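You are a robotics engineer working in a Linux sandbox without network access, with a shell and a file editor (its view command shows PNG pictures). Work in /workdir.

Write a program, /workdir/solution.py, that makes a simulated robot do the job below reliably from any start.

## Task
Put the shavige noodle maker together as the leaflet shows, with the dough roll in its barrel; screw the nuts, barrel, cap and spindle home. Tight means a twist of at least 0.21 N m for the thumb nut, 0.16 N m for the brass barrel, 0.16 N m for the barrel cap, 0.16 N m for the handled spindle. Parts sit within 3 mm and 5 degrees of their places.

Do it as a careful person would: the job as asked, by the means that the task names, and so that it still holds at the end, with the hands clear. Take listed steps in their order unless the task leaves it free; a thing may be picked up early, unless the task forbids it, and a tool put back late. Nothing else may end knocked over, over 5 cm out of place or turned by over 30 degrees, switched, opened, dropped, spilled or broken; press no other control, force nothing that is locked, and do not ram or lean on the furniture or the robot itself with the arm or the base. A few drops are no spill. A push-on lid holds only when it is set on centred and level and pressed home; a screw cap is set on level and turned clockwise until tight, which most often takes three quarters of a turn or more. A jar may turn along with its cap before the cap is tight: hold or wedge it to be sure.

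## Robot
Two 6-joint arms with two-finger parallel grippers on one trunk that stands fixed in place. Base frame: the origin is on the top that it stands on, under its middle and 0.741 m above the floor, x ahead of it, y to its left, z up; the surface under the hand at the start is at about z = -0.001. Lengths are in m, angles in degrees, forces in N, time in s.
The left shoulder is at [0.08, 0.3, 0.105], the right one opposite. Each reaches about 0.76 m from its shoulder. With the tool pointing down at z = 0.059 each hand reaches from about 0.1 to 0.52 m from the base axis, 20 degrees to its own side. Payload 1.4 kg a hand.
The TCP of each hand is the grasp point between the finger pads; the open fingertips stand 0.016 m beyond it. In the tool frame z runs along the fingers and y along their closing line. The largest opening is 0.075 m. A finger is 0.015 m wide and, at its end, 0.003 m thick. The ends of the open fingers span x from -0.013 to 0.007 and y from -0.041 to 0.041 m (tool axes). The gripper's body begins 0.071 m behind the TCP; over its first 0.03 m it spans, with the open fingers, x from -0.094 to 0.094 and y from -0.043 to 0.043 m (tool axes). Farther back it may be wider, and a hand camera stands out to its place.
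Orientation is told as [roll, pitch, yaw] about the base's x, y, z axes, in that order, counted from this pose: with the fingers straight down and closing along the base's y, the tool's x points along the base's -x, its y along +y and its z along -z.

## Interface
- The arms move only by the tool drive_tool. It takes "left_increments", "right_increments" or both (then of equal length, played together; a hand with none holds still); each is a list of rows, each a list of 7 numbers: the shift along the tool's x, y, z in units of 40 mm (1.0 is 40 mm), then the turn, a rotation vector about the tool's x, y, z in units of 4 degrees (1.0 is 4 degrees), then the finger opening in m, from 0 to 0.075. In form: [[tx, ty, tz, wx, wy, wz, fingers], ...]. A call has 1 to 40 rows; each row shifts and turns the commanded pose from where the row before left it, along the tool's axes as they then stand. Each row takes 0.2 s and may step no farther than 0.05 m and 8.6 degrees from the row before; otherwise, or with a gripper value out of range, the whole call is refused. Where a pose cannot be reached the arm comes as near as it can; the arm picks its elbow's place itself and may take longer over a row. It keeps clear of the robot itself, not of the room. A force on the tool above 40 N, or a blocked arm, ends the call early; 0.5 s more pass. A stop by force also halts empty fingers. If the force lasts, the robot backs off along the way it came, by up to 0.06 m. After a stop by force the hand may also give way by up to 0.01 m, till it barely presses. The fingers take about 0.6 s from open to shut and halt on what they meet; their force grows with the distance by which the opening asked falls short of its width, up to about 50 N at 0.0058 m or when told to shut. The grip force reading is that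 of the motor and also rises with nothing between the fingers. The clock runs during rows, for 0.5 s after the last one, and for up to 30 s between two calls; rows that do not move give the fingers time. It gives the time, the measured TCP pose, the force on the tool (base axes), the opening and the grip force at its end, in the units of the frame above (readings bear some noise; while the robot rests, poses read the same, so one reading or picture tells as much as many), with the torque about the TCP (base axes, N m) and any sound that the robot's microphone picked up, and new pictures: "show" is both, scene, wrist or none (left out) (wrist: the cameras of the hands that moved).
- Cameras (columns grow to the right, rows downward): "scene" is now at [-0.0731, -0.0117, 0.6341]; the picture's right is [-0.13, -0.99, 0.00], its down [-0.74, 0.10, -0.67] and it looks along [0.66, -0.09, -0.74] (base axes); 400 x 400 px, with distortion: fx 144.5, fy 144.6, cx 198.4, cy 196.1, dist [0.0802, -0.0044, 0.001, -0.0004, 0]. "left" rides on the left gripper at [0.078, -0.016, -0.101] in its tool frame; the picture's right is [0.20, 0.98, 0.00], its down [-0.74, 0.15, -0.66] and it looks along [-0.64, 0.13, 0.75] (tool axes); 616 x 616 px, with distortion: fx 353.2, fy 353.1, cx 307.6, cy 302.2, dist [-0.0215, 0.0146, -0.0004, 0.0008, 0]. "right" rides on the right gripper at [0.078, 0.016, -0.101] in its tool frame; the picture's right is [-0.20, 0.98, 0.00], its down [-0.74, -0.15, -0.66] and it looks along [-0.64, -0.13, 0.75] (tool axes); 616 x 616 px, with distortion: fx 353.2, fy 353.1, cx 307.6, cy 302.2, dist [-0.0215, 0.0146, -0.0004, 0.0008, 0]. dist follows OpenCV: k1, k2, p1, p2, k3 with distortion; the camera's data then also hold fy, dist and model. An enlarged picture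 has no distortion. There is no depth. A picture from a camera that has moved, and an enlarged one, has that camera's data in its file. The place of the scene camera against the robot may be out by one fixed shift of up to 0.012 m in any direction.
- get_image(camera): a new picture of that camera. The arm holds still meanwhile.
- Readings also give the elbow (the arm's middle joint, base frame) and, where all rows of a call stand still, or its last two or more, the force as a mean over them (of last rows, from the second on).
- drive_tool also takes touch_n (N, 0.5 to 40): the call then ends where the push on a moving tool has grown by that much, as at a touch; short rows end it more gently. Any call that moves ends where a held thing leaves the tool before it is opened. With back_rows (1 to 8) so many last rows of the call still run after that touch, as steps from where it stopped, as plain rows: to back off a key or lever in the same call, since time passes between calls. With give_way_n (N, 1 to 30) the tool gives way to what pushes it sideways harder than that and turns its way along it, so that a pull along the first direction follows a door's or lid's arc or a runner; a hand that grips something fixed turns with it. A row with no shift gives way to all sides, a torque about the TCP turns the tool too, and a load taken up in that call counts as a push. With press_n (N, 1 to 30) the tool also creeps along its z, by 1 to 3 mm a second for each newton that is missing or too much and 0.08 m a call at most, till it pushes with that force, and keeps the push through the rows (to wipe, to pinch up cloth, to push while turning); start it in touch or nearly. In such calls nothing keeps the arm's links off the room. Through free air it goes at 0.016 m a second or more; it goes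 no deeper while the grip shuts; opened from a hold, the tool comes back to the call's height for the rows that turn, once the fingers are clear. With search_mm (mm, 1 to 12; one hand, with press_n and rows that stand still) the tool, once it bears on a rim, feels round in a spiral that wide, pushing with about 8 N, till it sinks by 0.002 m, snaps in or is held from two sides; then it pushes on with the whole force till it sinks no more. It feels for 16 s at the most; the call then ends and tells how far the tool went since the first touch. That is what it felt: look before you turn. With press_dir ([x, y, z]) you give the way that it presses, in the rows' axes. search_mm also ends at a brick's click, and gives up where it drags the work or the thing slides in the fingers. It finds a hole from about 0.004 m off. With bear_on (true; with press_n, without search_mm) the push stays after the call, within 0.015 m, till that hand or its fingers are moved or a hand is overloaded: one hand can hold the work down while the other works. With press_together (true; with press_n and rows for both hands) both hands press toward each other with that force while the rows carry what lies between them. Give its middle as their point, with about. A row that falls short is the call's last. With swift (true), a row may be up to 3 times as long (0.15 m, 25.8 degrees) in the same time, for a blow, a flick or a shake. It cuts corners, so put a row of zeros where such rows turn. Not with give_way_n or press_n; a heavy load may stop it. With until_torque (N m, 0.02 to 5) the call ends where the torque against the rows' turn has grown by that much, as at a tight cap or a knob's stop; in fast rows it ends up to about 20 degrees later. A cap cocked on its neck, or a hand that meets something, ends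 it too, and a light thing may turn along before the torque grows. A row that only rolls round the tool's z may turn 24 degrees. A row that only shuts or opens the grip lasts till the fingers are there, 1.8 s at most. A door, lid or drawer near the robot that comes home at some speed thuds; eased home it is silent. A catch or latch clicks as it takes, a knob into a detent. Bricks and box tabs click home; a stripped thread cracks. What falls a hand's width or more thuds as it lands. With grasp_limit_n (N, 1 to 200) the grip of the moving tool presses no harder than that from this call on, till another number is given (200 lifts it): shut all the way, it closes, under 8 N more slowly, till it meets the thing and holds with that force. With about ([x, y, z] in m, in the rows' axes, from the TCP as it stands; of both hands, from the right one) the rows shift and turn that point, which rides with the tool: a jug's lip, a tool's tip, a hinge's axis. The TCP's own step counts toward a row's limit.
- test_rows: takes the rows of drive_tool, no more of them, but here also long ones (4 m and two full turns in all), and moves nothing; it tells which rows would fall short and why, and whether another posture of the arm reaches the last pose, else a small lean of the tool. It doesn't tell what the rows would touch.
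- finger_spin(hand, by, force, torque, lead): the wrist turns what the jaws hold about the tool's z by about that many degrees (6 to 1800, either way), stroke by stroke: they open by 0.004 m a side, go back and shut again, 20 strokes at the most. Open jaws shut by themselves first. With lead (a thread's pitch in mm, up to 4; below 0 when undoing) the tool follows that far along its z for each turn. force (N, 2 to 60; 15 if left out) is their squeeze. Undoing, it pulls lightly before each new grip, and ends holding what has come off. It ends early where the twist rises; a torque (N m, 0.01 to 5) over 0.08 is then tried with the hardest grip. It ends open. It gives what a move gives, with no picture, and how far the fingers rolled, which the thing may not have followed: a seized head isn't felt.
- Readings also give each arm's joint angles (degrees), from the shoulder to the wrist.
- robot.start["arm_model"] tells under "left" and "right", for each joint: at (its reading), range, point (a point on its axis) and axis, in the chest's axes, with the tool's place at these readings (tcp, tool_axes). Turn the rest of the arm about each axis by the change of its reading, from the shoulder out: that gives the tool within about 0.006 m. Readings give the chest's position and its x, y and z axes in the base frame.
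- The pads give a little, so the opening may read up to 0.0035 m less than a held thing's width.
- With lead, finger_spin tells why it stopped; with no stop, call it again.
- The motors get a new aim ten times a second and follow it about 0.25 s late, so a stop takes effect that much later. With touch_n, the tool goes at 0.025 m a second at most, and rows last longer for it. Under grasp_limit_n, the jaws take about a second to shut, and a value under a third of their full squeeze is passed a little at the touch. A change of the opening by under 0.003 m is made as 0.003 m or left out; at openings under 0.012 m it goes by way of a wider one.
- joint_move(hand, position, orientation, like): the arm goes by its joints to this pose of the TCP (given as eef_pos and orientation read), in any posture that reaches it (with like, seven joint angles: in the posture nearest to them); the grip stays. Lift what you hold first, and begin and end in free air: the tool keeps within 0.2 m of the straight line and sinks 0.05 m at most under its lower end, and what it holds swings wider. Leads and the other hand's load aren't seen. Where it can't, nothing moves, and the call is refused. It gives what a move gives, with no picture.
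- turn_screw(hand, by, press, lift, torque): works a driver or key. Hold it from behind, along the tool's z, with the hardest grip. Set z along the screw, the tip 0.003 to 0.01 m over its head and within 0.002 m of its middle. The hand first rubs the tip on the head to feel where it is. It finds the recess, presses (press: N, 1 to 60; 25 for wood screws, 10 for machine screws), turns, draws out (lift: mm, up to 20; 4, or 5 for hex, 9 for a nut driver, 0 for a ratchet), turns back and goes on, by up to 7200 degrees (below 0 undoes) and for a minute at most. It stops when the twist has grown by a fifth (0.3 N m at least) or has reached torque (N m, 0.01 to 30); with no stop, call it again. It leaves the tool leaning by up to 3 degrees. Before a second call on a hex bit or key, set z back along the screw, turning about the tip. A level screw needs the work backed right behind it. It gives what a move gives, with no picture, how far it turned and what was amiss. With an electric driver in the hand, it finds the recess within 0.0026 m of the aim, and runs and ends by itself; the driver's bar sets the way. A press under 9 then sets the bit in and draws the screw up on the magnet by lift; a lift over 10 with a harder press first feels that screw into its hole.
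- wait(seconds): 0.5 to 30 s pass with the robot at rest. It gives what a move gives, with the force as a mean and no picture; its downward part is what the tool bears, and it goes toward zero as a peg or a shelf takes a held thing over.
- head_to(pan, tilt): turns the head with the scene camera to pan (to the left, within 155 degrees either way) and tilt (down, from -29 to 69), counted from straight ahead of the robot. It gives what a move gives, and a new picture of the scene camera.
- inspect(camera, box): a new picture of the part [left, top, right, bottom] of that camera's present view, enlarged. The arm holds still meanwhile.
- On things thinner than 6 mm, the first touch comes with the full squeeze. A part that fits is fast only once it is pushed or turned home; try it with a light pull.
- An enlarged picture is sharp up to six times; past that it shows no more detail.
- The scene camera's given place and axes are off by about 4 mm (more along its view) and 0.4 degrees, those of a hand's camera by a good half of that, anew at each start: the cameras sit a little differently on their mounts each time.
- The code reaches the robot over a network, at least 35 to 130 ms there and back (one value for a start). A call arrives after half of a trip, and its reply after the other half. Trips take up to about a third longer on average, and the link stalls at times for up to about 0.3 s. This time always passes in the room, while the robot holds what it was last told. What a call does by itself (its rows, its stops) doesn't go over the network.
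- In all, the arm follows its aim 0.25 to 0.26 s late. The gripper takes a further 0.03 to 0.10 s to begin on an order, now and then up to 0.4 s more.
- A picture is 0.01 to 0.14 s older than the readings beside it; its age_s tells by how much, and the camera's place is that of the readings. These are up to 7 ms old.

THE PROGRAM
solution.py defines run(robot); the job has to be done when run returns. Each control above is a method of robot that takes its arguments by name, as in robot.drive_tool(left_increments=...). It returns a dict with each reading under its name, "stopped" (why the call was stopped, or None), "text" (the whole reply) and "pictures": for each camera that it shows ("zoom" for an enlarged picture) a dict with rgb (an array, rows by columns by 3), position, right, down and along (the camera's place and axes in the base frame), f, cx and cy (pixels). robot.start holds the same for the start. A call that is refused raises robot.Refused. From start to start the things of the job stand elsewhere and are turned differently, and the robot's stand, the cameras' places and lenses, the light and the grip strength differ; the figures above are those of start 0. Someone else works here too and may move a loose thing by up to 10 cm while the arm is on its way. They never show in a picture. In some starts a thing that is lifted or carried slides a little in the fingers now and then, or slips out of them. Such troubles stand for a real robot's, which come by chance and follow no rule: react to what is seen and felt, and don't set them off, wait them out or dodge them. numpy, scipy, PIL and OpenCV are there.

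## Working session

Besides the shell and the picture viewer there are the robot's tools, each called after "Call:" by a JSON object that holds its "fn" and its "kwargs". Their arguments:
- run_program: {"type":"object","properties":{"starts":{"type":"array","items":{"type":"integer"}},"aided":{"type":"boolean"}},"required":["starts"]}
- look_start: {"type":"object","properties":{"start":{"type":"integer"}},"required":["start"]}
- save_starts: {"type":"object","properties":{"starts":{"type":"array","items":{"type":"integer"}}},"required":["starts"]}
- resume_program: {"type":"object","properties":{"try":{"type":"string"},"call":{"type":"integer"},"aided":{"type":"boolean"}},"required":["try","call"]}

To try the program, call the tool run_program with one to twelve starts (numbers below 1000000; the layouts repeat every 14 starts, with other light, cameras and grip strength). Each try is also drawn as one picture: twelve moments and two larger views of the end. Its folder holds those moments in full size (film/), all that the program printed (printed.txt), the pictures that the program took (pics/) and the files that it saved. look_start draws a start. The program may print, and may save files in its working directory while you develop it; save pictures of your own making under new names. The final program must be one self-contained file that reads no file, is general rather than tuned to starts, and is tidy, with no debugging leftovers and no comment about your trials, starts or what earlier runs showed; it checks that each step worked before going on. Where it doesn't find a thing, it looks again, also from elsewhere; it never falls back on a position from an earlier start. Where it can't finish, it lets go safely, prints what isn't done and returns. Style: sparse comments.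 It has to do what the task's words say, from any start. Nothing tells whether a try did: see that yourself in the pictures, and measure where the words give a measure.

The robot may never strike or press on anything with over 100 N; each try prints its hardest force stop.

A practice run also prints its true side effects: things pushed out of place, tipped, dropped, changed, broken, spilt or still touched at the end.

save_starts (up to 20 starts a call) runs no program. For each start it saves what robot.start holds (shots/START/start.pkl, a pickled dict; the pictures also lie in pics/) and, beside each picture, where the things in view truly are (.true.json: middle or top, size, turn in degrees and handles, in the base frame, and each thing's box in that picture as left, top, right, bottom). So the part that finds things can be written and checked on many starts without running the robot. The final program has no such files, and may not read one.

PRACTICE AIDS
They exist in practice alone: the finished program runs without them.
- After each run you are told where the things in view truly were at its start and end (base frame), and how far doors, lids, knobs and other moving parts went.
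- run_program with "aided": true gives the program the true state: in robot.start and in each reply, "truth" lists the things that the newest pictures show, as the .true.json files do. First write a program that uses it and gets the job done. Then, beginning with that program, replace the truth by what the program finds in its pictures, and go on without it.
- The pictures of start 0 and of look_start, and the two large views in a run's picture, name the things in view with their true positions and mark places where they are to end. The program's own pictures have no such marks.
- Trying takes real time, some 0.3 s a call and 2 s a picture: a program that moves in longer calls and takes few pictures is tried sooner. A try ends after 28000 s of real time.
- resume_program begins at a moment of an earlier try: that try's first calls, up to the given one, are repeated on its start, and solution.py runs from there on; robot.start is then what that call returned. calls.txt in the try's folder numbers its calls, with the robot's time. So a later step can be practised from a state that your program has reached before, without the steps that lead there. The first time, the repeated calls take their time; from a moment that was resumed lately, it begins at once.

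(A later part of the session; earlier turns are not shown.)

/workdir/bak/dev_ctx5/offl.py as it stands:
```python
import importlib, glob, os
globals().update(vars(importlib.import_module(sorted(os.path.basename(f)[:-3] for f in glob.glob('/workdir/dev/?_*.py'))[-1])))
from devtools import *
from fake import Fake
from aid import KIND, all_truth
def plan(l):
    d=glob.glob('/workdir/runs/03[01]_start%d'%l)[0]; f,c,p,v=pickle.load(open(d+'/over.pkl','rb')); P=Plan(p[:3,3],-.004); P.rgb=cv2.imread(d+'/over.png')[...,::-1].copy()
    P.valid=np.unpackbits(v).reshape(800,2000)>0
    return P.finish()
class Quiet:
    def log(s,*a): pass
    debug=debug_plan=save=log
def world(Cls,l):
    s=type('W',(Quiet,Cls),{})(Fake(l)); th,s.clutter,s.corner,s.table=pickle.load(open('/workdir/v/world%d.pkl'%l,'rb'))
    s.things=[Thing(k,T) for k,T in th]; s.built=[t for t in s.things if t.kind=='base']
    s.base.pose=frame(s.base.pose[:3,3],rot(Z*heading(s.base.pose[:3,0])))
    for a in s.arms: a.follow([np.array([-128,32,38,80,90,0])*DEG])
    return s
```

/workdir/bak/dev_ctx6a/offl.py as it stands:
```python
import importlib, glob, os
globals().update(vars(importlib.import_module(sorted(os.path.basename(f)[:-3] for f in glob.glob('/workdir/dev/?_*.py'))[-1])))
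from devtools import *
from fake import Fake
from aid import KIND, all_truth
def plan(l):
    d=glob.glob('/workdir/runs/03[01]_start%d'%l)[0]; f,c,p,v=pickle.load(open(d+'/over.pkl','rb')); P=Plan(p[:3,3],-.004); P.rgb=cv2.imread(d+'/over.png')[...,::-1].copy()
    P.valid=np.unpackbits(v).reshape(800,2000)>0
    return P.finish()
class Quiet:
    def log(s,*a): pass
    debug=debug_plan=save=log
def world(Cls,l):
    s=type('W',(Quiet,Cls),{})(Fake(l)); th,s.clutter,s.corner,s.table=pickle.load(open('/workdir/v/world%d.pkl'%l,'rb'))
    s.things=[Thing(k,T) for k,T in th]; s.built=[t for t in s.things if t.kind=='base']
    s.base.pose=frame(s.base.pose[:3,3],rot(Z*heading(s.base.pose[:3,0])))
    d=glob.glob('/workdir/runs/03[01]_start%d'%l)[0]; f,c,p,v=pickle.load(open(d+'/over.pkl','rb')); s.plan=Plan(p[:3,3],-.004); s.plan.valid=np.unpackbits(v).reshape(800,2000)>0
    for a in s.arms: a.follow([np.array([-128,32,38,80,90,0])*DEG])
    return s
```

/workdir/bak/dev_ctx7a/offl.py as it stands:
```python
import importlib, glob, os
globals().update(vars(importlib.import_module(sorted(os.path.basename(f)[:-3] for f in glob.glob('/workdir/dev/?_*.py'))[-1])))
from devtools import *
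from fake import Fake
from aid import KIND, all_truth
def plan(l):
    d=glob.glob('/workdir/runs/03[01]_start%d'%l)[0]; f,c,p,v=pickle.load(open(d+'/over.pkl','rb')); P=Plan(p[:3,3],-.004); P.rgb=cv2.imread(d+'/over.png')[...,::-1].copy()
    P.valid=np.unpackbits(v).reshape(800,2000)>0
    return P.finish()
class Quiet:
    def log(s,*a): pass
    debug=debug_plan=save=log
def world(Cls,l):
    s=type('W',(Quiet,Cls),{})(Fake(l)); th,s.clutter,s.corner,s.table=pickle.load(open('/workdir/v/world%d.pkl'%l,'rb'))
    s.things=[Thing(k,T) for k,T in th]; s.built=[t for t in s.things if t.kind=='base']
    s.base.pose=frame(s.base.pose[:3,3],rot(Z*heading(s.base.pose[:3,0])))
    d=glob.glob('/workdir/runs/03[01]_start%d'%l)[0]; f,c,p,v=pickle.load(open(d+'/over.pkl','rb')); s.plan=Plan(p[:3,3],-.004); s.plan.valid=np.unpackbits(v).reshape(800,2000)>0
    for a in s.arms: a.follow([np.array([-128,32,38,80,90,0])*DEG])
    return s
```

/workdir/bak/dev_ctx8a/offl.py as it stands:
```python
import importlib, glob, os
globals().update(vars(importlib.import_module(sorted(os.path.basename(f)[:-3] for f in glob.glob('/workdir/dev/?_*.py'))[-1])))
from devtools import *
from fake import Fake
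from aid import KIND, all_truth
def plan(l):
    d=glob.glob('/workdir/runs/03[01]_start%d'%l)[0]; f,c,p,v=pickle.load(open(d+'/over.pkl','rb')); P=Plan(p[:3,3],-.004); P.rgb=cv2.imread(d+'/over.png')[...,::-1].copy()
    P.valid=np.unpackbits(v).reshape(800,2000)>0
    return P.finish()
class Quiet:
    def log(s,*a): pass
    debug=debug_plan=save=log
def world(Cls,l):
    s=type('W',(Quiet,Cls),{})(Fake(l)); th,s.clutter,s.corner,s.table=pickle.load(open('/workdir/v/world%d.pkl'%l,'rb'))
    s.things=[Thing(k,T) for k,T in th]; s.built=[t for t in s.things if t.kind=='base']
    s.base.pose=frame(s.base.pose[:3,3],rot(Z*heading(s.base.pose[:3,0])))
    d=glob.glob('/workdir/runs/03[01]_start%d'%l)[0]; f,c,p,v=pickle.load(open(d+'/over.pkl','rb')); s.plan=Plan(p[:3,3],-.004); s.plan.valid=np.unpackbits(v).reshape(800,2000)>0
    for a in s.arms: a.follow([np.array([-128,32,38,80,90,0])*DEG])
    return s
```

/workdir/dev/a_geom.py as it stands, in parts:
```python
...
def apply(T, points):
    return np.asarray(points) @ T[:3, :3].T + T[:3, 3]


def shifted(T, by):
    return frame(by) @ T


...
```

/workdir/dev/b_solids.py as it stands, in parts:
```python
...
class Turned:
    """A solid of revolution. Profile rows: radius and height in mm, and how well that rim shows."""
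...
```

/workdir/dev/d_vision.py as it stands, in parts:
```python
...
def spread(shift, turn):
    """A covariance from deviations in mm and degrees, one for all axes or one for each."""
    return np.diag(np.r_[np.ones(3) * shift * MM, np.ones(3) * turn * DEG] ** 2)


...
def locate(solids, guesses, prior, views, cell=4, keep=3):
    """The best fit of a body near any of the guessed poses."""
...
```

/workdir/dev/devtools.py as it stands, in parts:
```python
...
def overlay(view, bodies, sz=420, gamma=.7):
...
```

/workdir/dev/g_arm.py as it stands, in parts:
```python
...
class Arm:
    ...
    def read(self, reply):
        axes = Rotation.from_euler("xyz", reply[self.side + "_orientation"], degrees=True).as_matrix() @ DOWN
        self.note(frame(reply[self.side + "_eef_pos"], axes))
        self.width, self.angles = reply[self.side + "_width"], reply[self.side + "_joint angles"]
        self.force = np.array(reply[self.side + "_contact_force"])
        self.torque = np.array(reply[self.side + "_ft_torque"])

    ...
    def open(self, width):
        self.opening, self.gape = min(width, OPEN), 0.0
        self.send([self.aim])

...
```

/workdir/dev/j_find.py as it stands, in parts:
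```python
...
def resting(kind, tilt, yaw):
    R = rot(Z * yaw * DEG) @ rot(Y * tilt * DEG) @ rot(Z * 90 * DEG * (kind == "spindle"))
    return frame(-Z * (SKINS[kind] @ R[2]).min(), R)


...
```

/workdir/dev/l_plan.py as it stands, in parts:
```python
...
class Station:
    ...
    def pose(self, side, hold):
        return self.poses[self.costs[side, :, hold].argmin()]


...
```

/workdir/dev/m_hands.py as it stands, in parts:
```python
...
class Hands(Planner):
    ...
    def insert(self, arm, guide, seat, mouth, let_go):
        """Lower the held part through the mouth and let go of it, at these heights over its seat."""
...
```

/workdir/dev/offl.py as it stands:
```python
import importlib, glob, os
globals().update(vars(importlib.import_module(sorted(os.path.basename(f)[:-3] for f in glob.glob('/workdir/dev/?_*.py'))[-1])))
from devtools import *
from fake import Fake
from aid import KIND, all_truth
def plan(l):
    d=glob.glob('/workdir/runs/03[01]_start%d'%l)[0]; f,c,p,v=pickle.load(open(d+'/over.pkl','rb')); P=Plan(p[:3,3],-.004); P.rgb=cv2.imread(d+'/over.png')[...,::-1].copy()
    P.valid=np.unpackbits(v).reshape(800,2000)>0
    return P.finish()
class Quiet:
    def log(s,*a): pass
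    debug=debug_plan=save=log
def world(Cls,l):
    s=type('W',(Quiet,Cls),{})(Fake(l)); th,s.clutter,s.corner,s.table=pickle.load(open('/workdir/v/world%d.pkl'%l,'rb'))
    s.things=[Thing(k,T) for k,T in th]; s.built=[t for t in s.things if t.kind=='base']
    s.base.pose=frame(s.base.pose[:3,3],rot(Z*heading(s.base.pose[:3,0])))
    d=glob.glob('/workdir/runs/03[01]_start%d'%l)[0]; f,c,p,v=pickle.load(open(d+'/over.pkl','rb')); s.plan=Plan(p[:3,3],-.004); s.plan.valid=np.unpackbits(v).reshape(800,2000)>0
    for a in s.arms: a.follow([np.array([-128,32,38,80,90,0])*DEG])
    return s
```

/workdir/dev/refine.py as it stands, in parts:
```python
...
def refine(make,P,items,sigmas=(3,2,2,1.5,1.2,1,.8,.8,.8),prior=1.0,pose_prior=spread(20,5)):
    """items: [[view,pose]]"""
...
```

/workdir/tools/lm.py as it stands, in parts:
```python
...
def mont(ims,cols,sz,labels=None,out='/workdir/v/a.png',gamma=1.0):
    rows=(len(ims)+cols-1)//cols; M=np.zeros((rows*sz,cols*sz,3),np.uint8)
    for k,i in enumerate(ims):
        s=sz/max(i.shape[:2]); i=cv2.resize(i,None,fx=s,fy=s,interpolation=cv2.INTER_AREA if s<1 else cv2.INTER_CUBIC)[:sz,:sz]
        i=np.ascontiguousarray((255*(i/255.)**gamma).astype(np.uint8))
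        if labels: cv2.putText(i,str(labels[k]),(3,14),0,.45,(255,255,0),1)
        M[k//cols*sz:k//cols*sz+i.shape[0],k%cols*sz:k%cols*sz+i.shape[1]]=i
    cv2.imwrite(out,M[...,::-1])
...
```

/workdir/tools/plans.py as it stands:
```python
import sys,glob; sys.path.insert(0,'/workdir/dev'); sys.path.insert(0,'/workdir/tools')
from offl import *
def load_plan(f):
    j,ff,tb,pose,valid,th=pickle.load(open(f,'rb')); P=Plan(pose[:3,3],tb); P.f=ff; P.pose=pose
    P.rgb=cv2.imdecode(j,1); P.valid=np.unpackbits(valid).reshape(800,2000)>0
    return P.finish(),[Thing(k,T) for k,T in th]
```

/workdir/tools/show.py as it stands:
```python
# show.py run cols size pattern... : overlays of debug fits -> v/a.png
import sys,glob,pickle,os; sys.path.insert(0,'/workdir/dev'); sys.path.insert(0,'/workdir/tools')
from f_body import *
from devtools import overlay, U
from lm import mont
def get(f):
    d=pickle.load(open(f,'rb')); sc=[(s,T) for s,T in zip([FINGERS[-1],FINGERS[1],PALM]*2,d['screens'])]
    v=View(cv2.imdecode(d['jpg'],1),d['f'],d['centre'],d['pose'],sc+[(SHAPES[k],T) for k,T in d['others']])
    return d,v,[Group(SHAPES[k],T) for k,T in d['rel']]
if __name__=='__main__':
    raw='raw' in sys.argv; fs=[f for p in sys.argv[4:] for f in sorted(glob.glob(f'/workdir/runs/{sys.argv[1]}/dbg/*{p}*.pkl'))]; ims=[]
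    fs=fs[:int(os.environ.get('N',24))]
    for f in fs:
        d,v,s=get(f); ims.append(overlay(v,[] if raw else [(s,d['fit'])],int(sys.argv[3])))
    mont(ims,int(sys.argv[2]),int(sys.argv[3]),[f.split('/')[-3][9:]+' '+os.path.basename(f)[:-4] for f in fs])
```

```bash
cd /workdir && cat > /tmp/d.py <<'EOF'
import sys; sys.path.insert(0,'/workdir/tools')
from plans import *
st=sys.argv[1]; k=int(sys.argv[2])
fs=sorted(glob.glob('runs/040_start%s/dbg/*.plan'%st)); print([f[-9:-5] for f in fs])
A,ta=load_plan(fs[1]); B,tb=load_plan(fs[k])
f=lambda P:np.log(cv2.GaussianBlur(np.float32(P.rgb),(0,0),1)+6)
d=f(B)-f(A); d*=(A.valid&B.valid)[...,None]
cv2.imwrite('v/a.png',np.vstack([(255*(B.rgb/255)**.7)[:620,200:1600],np.clip(128+200*d,0,255)[:620,200:1600]]).astype(np.uint8)[...,::-1])
print(A.pose[:3,3]/MM,B.pose[:3,3]/MM,A.f,B.f)
EOF
python /tmp/d.py 14 4
```

```text
['0048', '0094', '0219', '0325']Traceback (most recent call last):
  File "/tmp/d.py", line 5, in <module>
    A,ta=load_plan(fs[1]); B,tb=load_plan(fs[k])
                                          ~~^^^
IndexError: list index out of range
```

View /workdir/v/a.png

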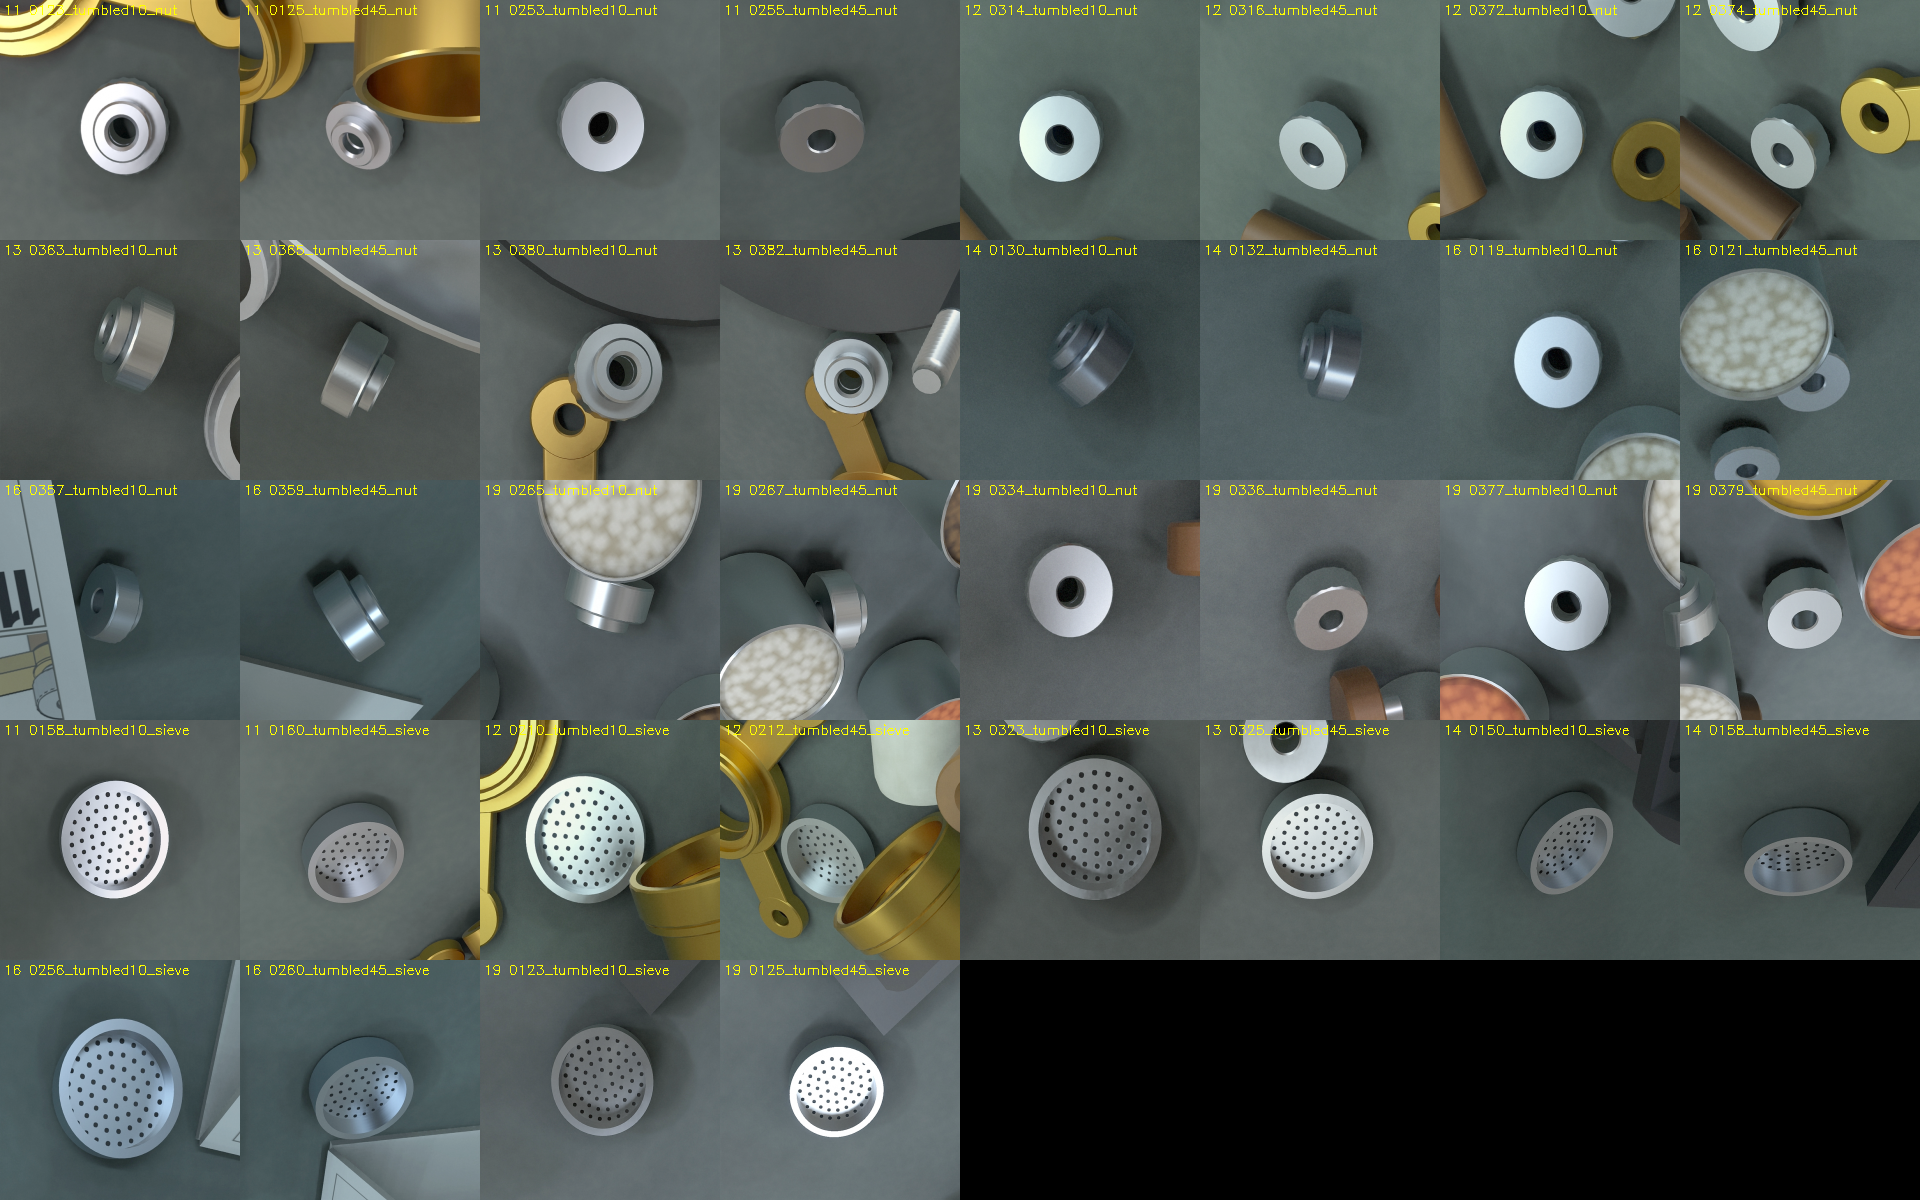

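```bash
cd /workdir && python /tmp/d.py 14 2
```

```text
['0048', '0094', '0219', '0325']
[-83.76  -7.74 614.51] [-83.76  -7.74 614.51] 617.5 625.201621932888
```

View /workdir/v/a.png

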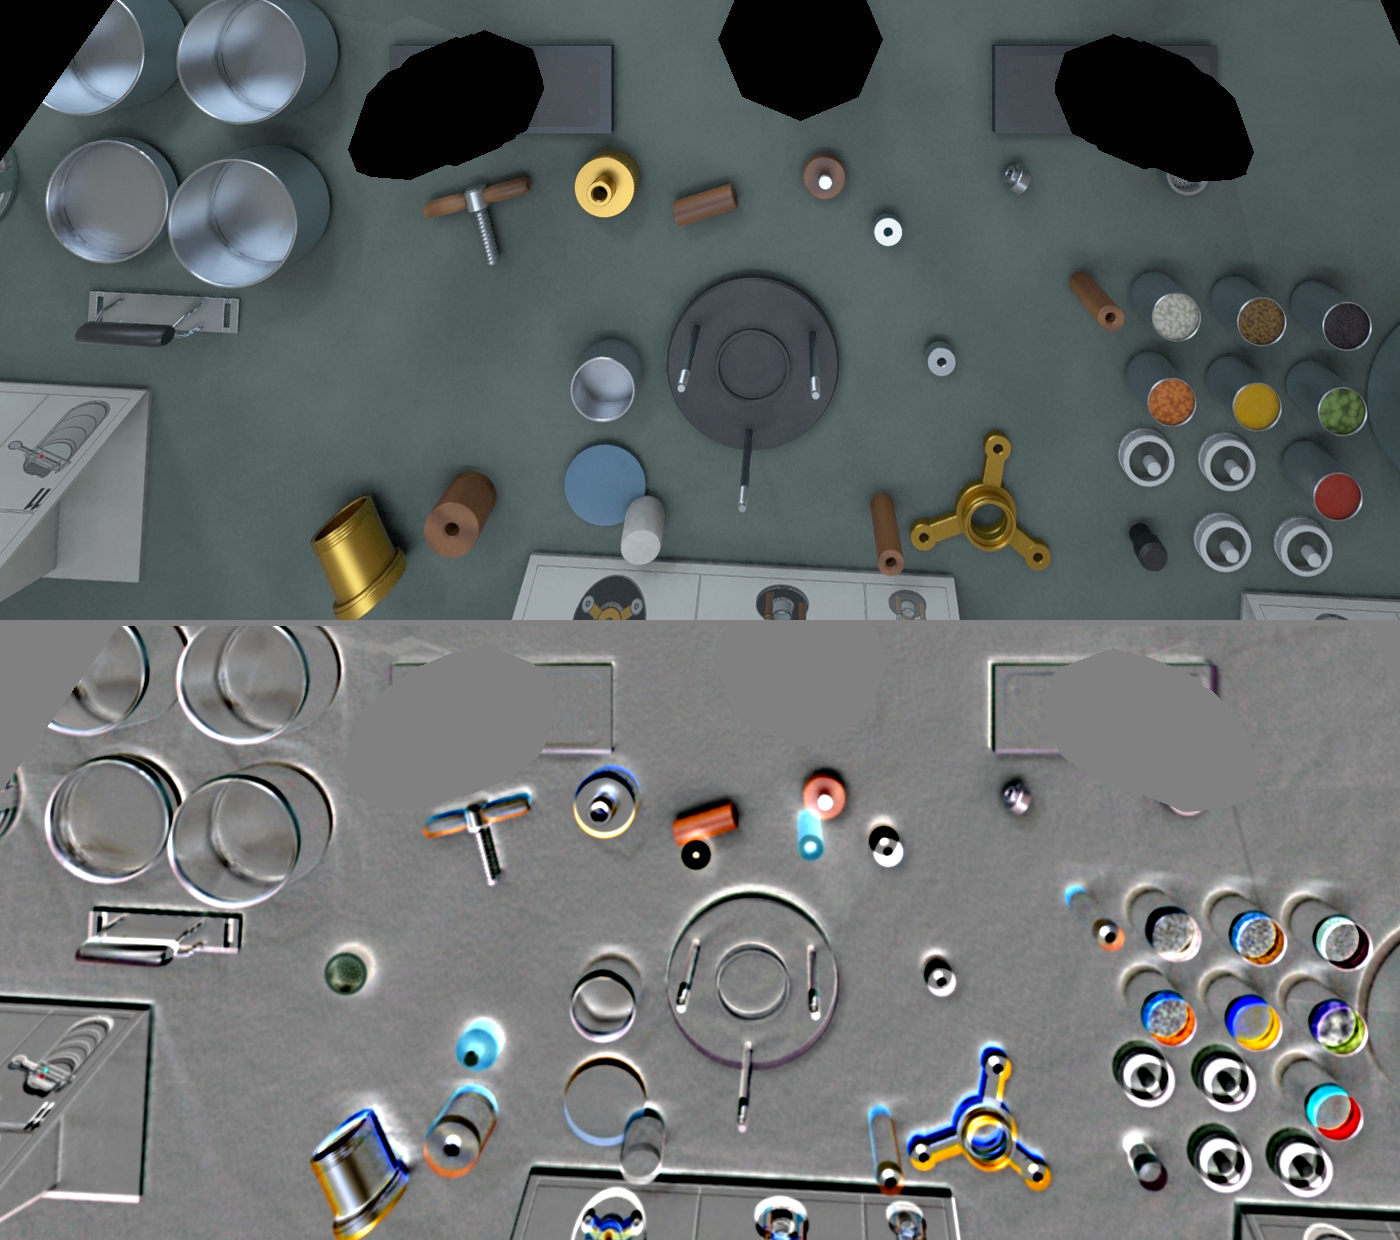

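```bash
cd /workdir && N=18 python tools/show.py '040_start1[129]' 6 290 'tumbled45*piston' 'tumbled45*cap' 'tumbled45*dough' 'tumbled45*barrel' 'tumbled45*cup' '12[35]*tumbled*nut' 'tumbled45*leg' raw
```

```text
(no output)
```

View /workdir/v/a.png

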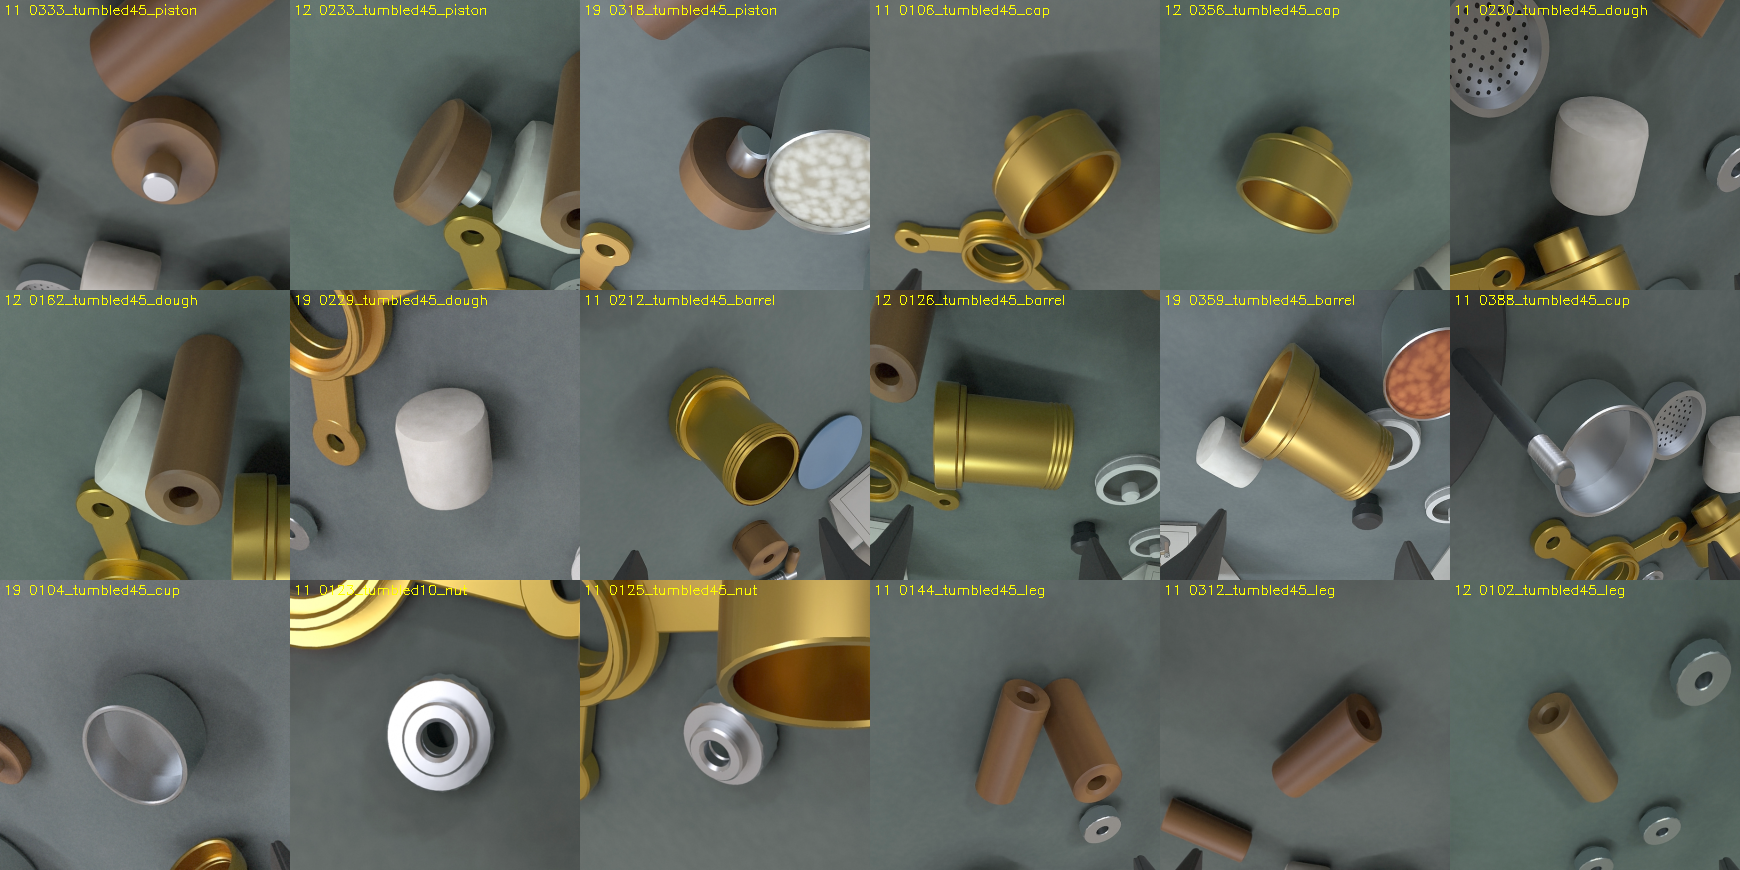

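```bash
cd /workdir && cat dev/refine.py
```

```text
from dbg import *
from scipy.spatial import cKDTree
def refine(make,P,items,sigmas=(3,2,2,1.5,1.2,1,.8,.8,.8),prior=1.0,pose_prior=spread(20,5)):
    """items: [[view,pose]]"""
    keys=list(P); n=len(keys); P0=dict(P)
    for sg in sigmas:
        S=make(**P); Sd=[make(**{**P,k:P[k]+1e-4}) for k in keys]
        H=np.eye(n)/prior**2; g=np.array([P0[k]-P[k] for k in keys])/prior**2; keep=[]; sc=[]
        for it in items:
            v,T=it; o=Outline(S,T,v,3); Jp=[]
            for s in Sd:
                o2=Outline(s,T,v,3); d,i=cKDTree(o2.pixels).query(o.pixels)
                Jp.append(((o2.pixels[i]-o.pixels)*o.normals).sum(1)/1e-4*(d<0.01))
            Jp=np.array(Jp).T; J=np.einsum('nk,nkj->nj',o.normals,o.flow)
            off,st=v.edges_across(o.pixels,o.normals,int(3*sg)+2)
            l=st*np.exp(-.5*(off/sg)**2); tot=l.sum(1); m=(l*off).sum(1)/(tot+1e-9); w=o.weights*tot/(tot+.15)/sg**2*0.3
            sc.append(np.average((st*np.exp(-.5*(off/1.3)**2)).max(1),weights=o.weights))
            A=np.linalg.inv(J.T@(J*w[:,None])+inv(pose_prior)); B=J.T@(Jp*w[:,None]); a=J.T@(w*m)
            H+=Jp.T@(Jp*w[:,None])-B.T@A@B; g+=Jp.T@(w*m)-B.T@A@a; keep.append((A,B,a))
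        d=np.linalg.solve(H,g)
        for k,x in zip(keys,d): P[k]+=x
        for it,(A,B,a) in zip(items,keep): it[1]=nudged(it[1],A@(a-B@d))
    print('score %.2f'%np.mean(sc),' '.join('%s=%.2f(%.2f)'%(k,P[k],s) for k,s in zip(keys,np.sqrt(np.diag(inv(H))))))
    return P
def profile_image(items,rr,zz,at=np.eye(4),solids=None,res=.1):
    r=np.arange(*rr,res)*MM; z=np.arange(*zz,res)[::-1]*MM; R,Zz=np.meshgrid(r,z); acc=np.zeros(R.shape); n=0
    for v,T in items:
        for a in np.arange(0,360,6)*DEG:
            u=v.project(apply(T@at,np.stack([R*np.cos(a),R*np.sin(a),Zz],-1))); u2=v.project(apply(T@at,np.stack([R*np.cos(a+1e-4),R*np.sin(a+1e-4),Zz],-1)))
            t=unit(u2-u); gx,gy=(cv2.remap(g,u.astype(np.float32),None,cv2.INTER_LINEAR) for g in (v.gx,v.gy))
            ac=norm(gx*t[...,1:]-gy*t[...,:1],axis=2); al=norm(gx*t[...,:1]+gy*t[...,1:],axis=2)
            p=np.maximum(ac-4*al,0); acc+=p/(p+10*v.grain)
    im=np.repeat((255*(acc/acc.max())**1.5).astype(np.uint8)[...,None],3,2)
    for x in range(int(np.ceil(rr[0]/5))*5,int(rr[1]),5): im[::4,int((x-rr[0])/res)]=(0,90,200); cv2.putText(im,str(x),(int((x-rr[0])/res),im.shape[0]-3),0,.35,(0,255,255))
    for x in range(int(np.ceil(zz[0]/5))*5,int(zz[1]),5): y=len(z)-1-int(round((x-zz[0])/res)); im[y,::4]=(0,90,200); cv2.putText(im,str(x),(0,y),0,.35,(0,255,255))
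    for s in solids or []:
        for a,b in zip(s.r,s.z): cv2.circle(im,(int((a/MM-rr[0])/res),len(z)-1-int((b/MM-zz[0])/res)),1,(255,0,0),-1)
    return im
```

```bash
cd /workdir && cat tools/ed.py tools/par.sh && cat > /tmp/r.py <<'EOF'
import sys; sys.path.insert(0,'/workdir/tools')
from show import *
from j_find import *
from refine import refine
def make(a=5.6,b=8.2,c=9,cz=.8,d=5,e=13,f=13.8,fz=5.8,h=1.2):
    return [Turned([(4.4,h,.5),(a,0,.5),(b,0,.5),(c,cz,1),(c,d,.3),(e,d,1),(f,fz,.3),(f,15.2,.2),(13.27,16,1),(4.85,16,.6),(4.4,15.4,.6)],flank=.5)]
items=[]
for f in sorted(glob.glob('runs/040_*/dbg/*tumbled*nut.pkl')):
    d,v,s=get(f); t=d['truth'][0]
    if t['tilt'] in (90,180) and '_start19' not in f and '0357' not in f:
        G=[resting('nut',t['tilt'],y) for y in range(0,360 if t['tilt']==90 else 1,10)]; G=[shifted(g,t['centre']-apply(g,Z*.008)) for g in G]
        fit=locate(make(),G,spread(3,4),[v],4,6); print(f[9:],round(fit.score,2),fit.pose[:3,2].round(2)); items.append([v,fit.pose])
P=refine(make,dict(a=5.6,b=8.2,c=9,cz=.8,d=5,e=13,f=13.8,fz=5.8,h=1.2),items,pose_prior=spread(2,3))
mont([overlay(v,[(make(**P),T)],640)[150:490,150:490] for v,T in items],4,340,['']*9)
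EOF
python /tmp/r.py
```

```text
def sub(f,a,b):
    f='/workdir/dev/'+f.replace('dev/',''); s=open(f).read(); assert a in s,(f,a); open(f,'w').write(s.replace(a,b))
def between(f,a,b,new):
    f='/workdir/dev/'+f.replace('dev/',''); s=open(f).read(); i=s.index(a); j=s.index(b,i+1) if b else len(s); open(f,'w').write(s[:i]+new+s[j:])
#!/bin/bash
# par.sh script : run script on layouts 0-13 in two processes
export OMP_NUM_THREADS=1 OPENBLAS_NUM_THREADS=1
python $1 0 1 2 3 4 5 6 > /tmp/p0.txt 2>&1 &
python $1 7 8 9 10 11 12 13 > /tmp/p1.txt 2>&1; wait; cat /tmp/p0.txt /tmp/p1.txt
start12/dbg/0372_tumbled10_nut.pkl 0.33 [-0.89  0.45 -0.04]
start12/dbg/0374_tumbled45_nut.pkl 0.29 [ 0.82 -0.58  0.03]
score 0.30 a=6.13(0.16) b=8.41(0.15) c=9.13(0.14) cz=0.76(0.13) d=5.13(0.16) e=13.12(0.17) f=13.90(0.14) fz=5.92(0.23) h=0.80(0.28)
```

```bash
cd /workdir && cat > tools/drops.py <<'EOF'
import sys,re; sys.path.insert(0,'/workdir/tools')
from show import *
from offl import *
def drops(kinds=None):
    for run in sorted(glob.glob('/workdir/runs/040_*')):
        for l in open(run+'/log.txt'):
            m=re.search(r'DROP (\w+) .*to \[(.*)\] tilt (\d+)',l)
            if m: kind,c,tl=m.group(1),np.array(m.group(2).split(),float)*MM,int(m.group(3))
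            if 'tumbled' in l and (not kinds or kind in kinds):
                w=l.split(); f='%s/dbg/%04d_%s_%s.pkl'%(run,int(w[0]),w[2],kind)
                yield '%s:%s:%s'%(run[-2:],w[0],w[2][-2:]),kind,c,tl,f
EOF
python - <<'EOF'
s=open('/tmp/r.py').read()
i=s.index('for f in'); j=s.index('P=refine')
s=s[:i]+'''from drops import drops
for name,kind,c,tl,f in drops(['nut']):
    if tl in (90,180) and name[:2]!='19' and ':357' not in name:
        d,v,s=get(f)
        G=[resting('nut',tl,y) for y in range(0,360 if tl==90 else 1,10)]; G=[shifted(g,c-apply(g,Z*.008)) for g in G]
        fit=locate(make(),G,spread(3,4),[v],4,6); print(name,round(fit.score,2),fit.pose[:3,2].round(2)); items.append([v,fit.pose])
'''+s[j:]
open('/tmp/r.py','w').write(s)
EOF
python /tmp/r.py
```

```text
11:123:10 0.61 [ 0.04 -0.   -1.  ]
11:125:45 0.64 [ 0.  0. -1.]
13:363:10 0.6 [ 0.6  0.8 -0. ]
13:365:45 0.7 [0.61 0.79 0.  ]
14:130:10 0.46 [0.54 0.84 0.  ]
14:132:45 0.49 [ 0.54  0.84 -0.  ]
16:359:45 0.68 [-0.5  -0.87 -0.  ]
score 0.67 a=5.37(0.02) b=8.32(0.02) c=8.98(0.01) cz=0.72(0.02) d=4.97(0.01) e=13.33(0.02) f=13.89(0.02) fz=5.69(0.02) h=1.02(0.03)
```

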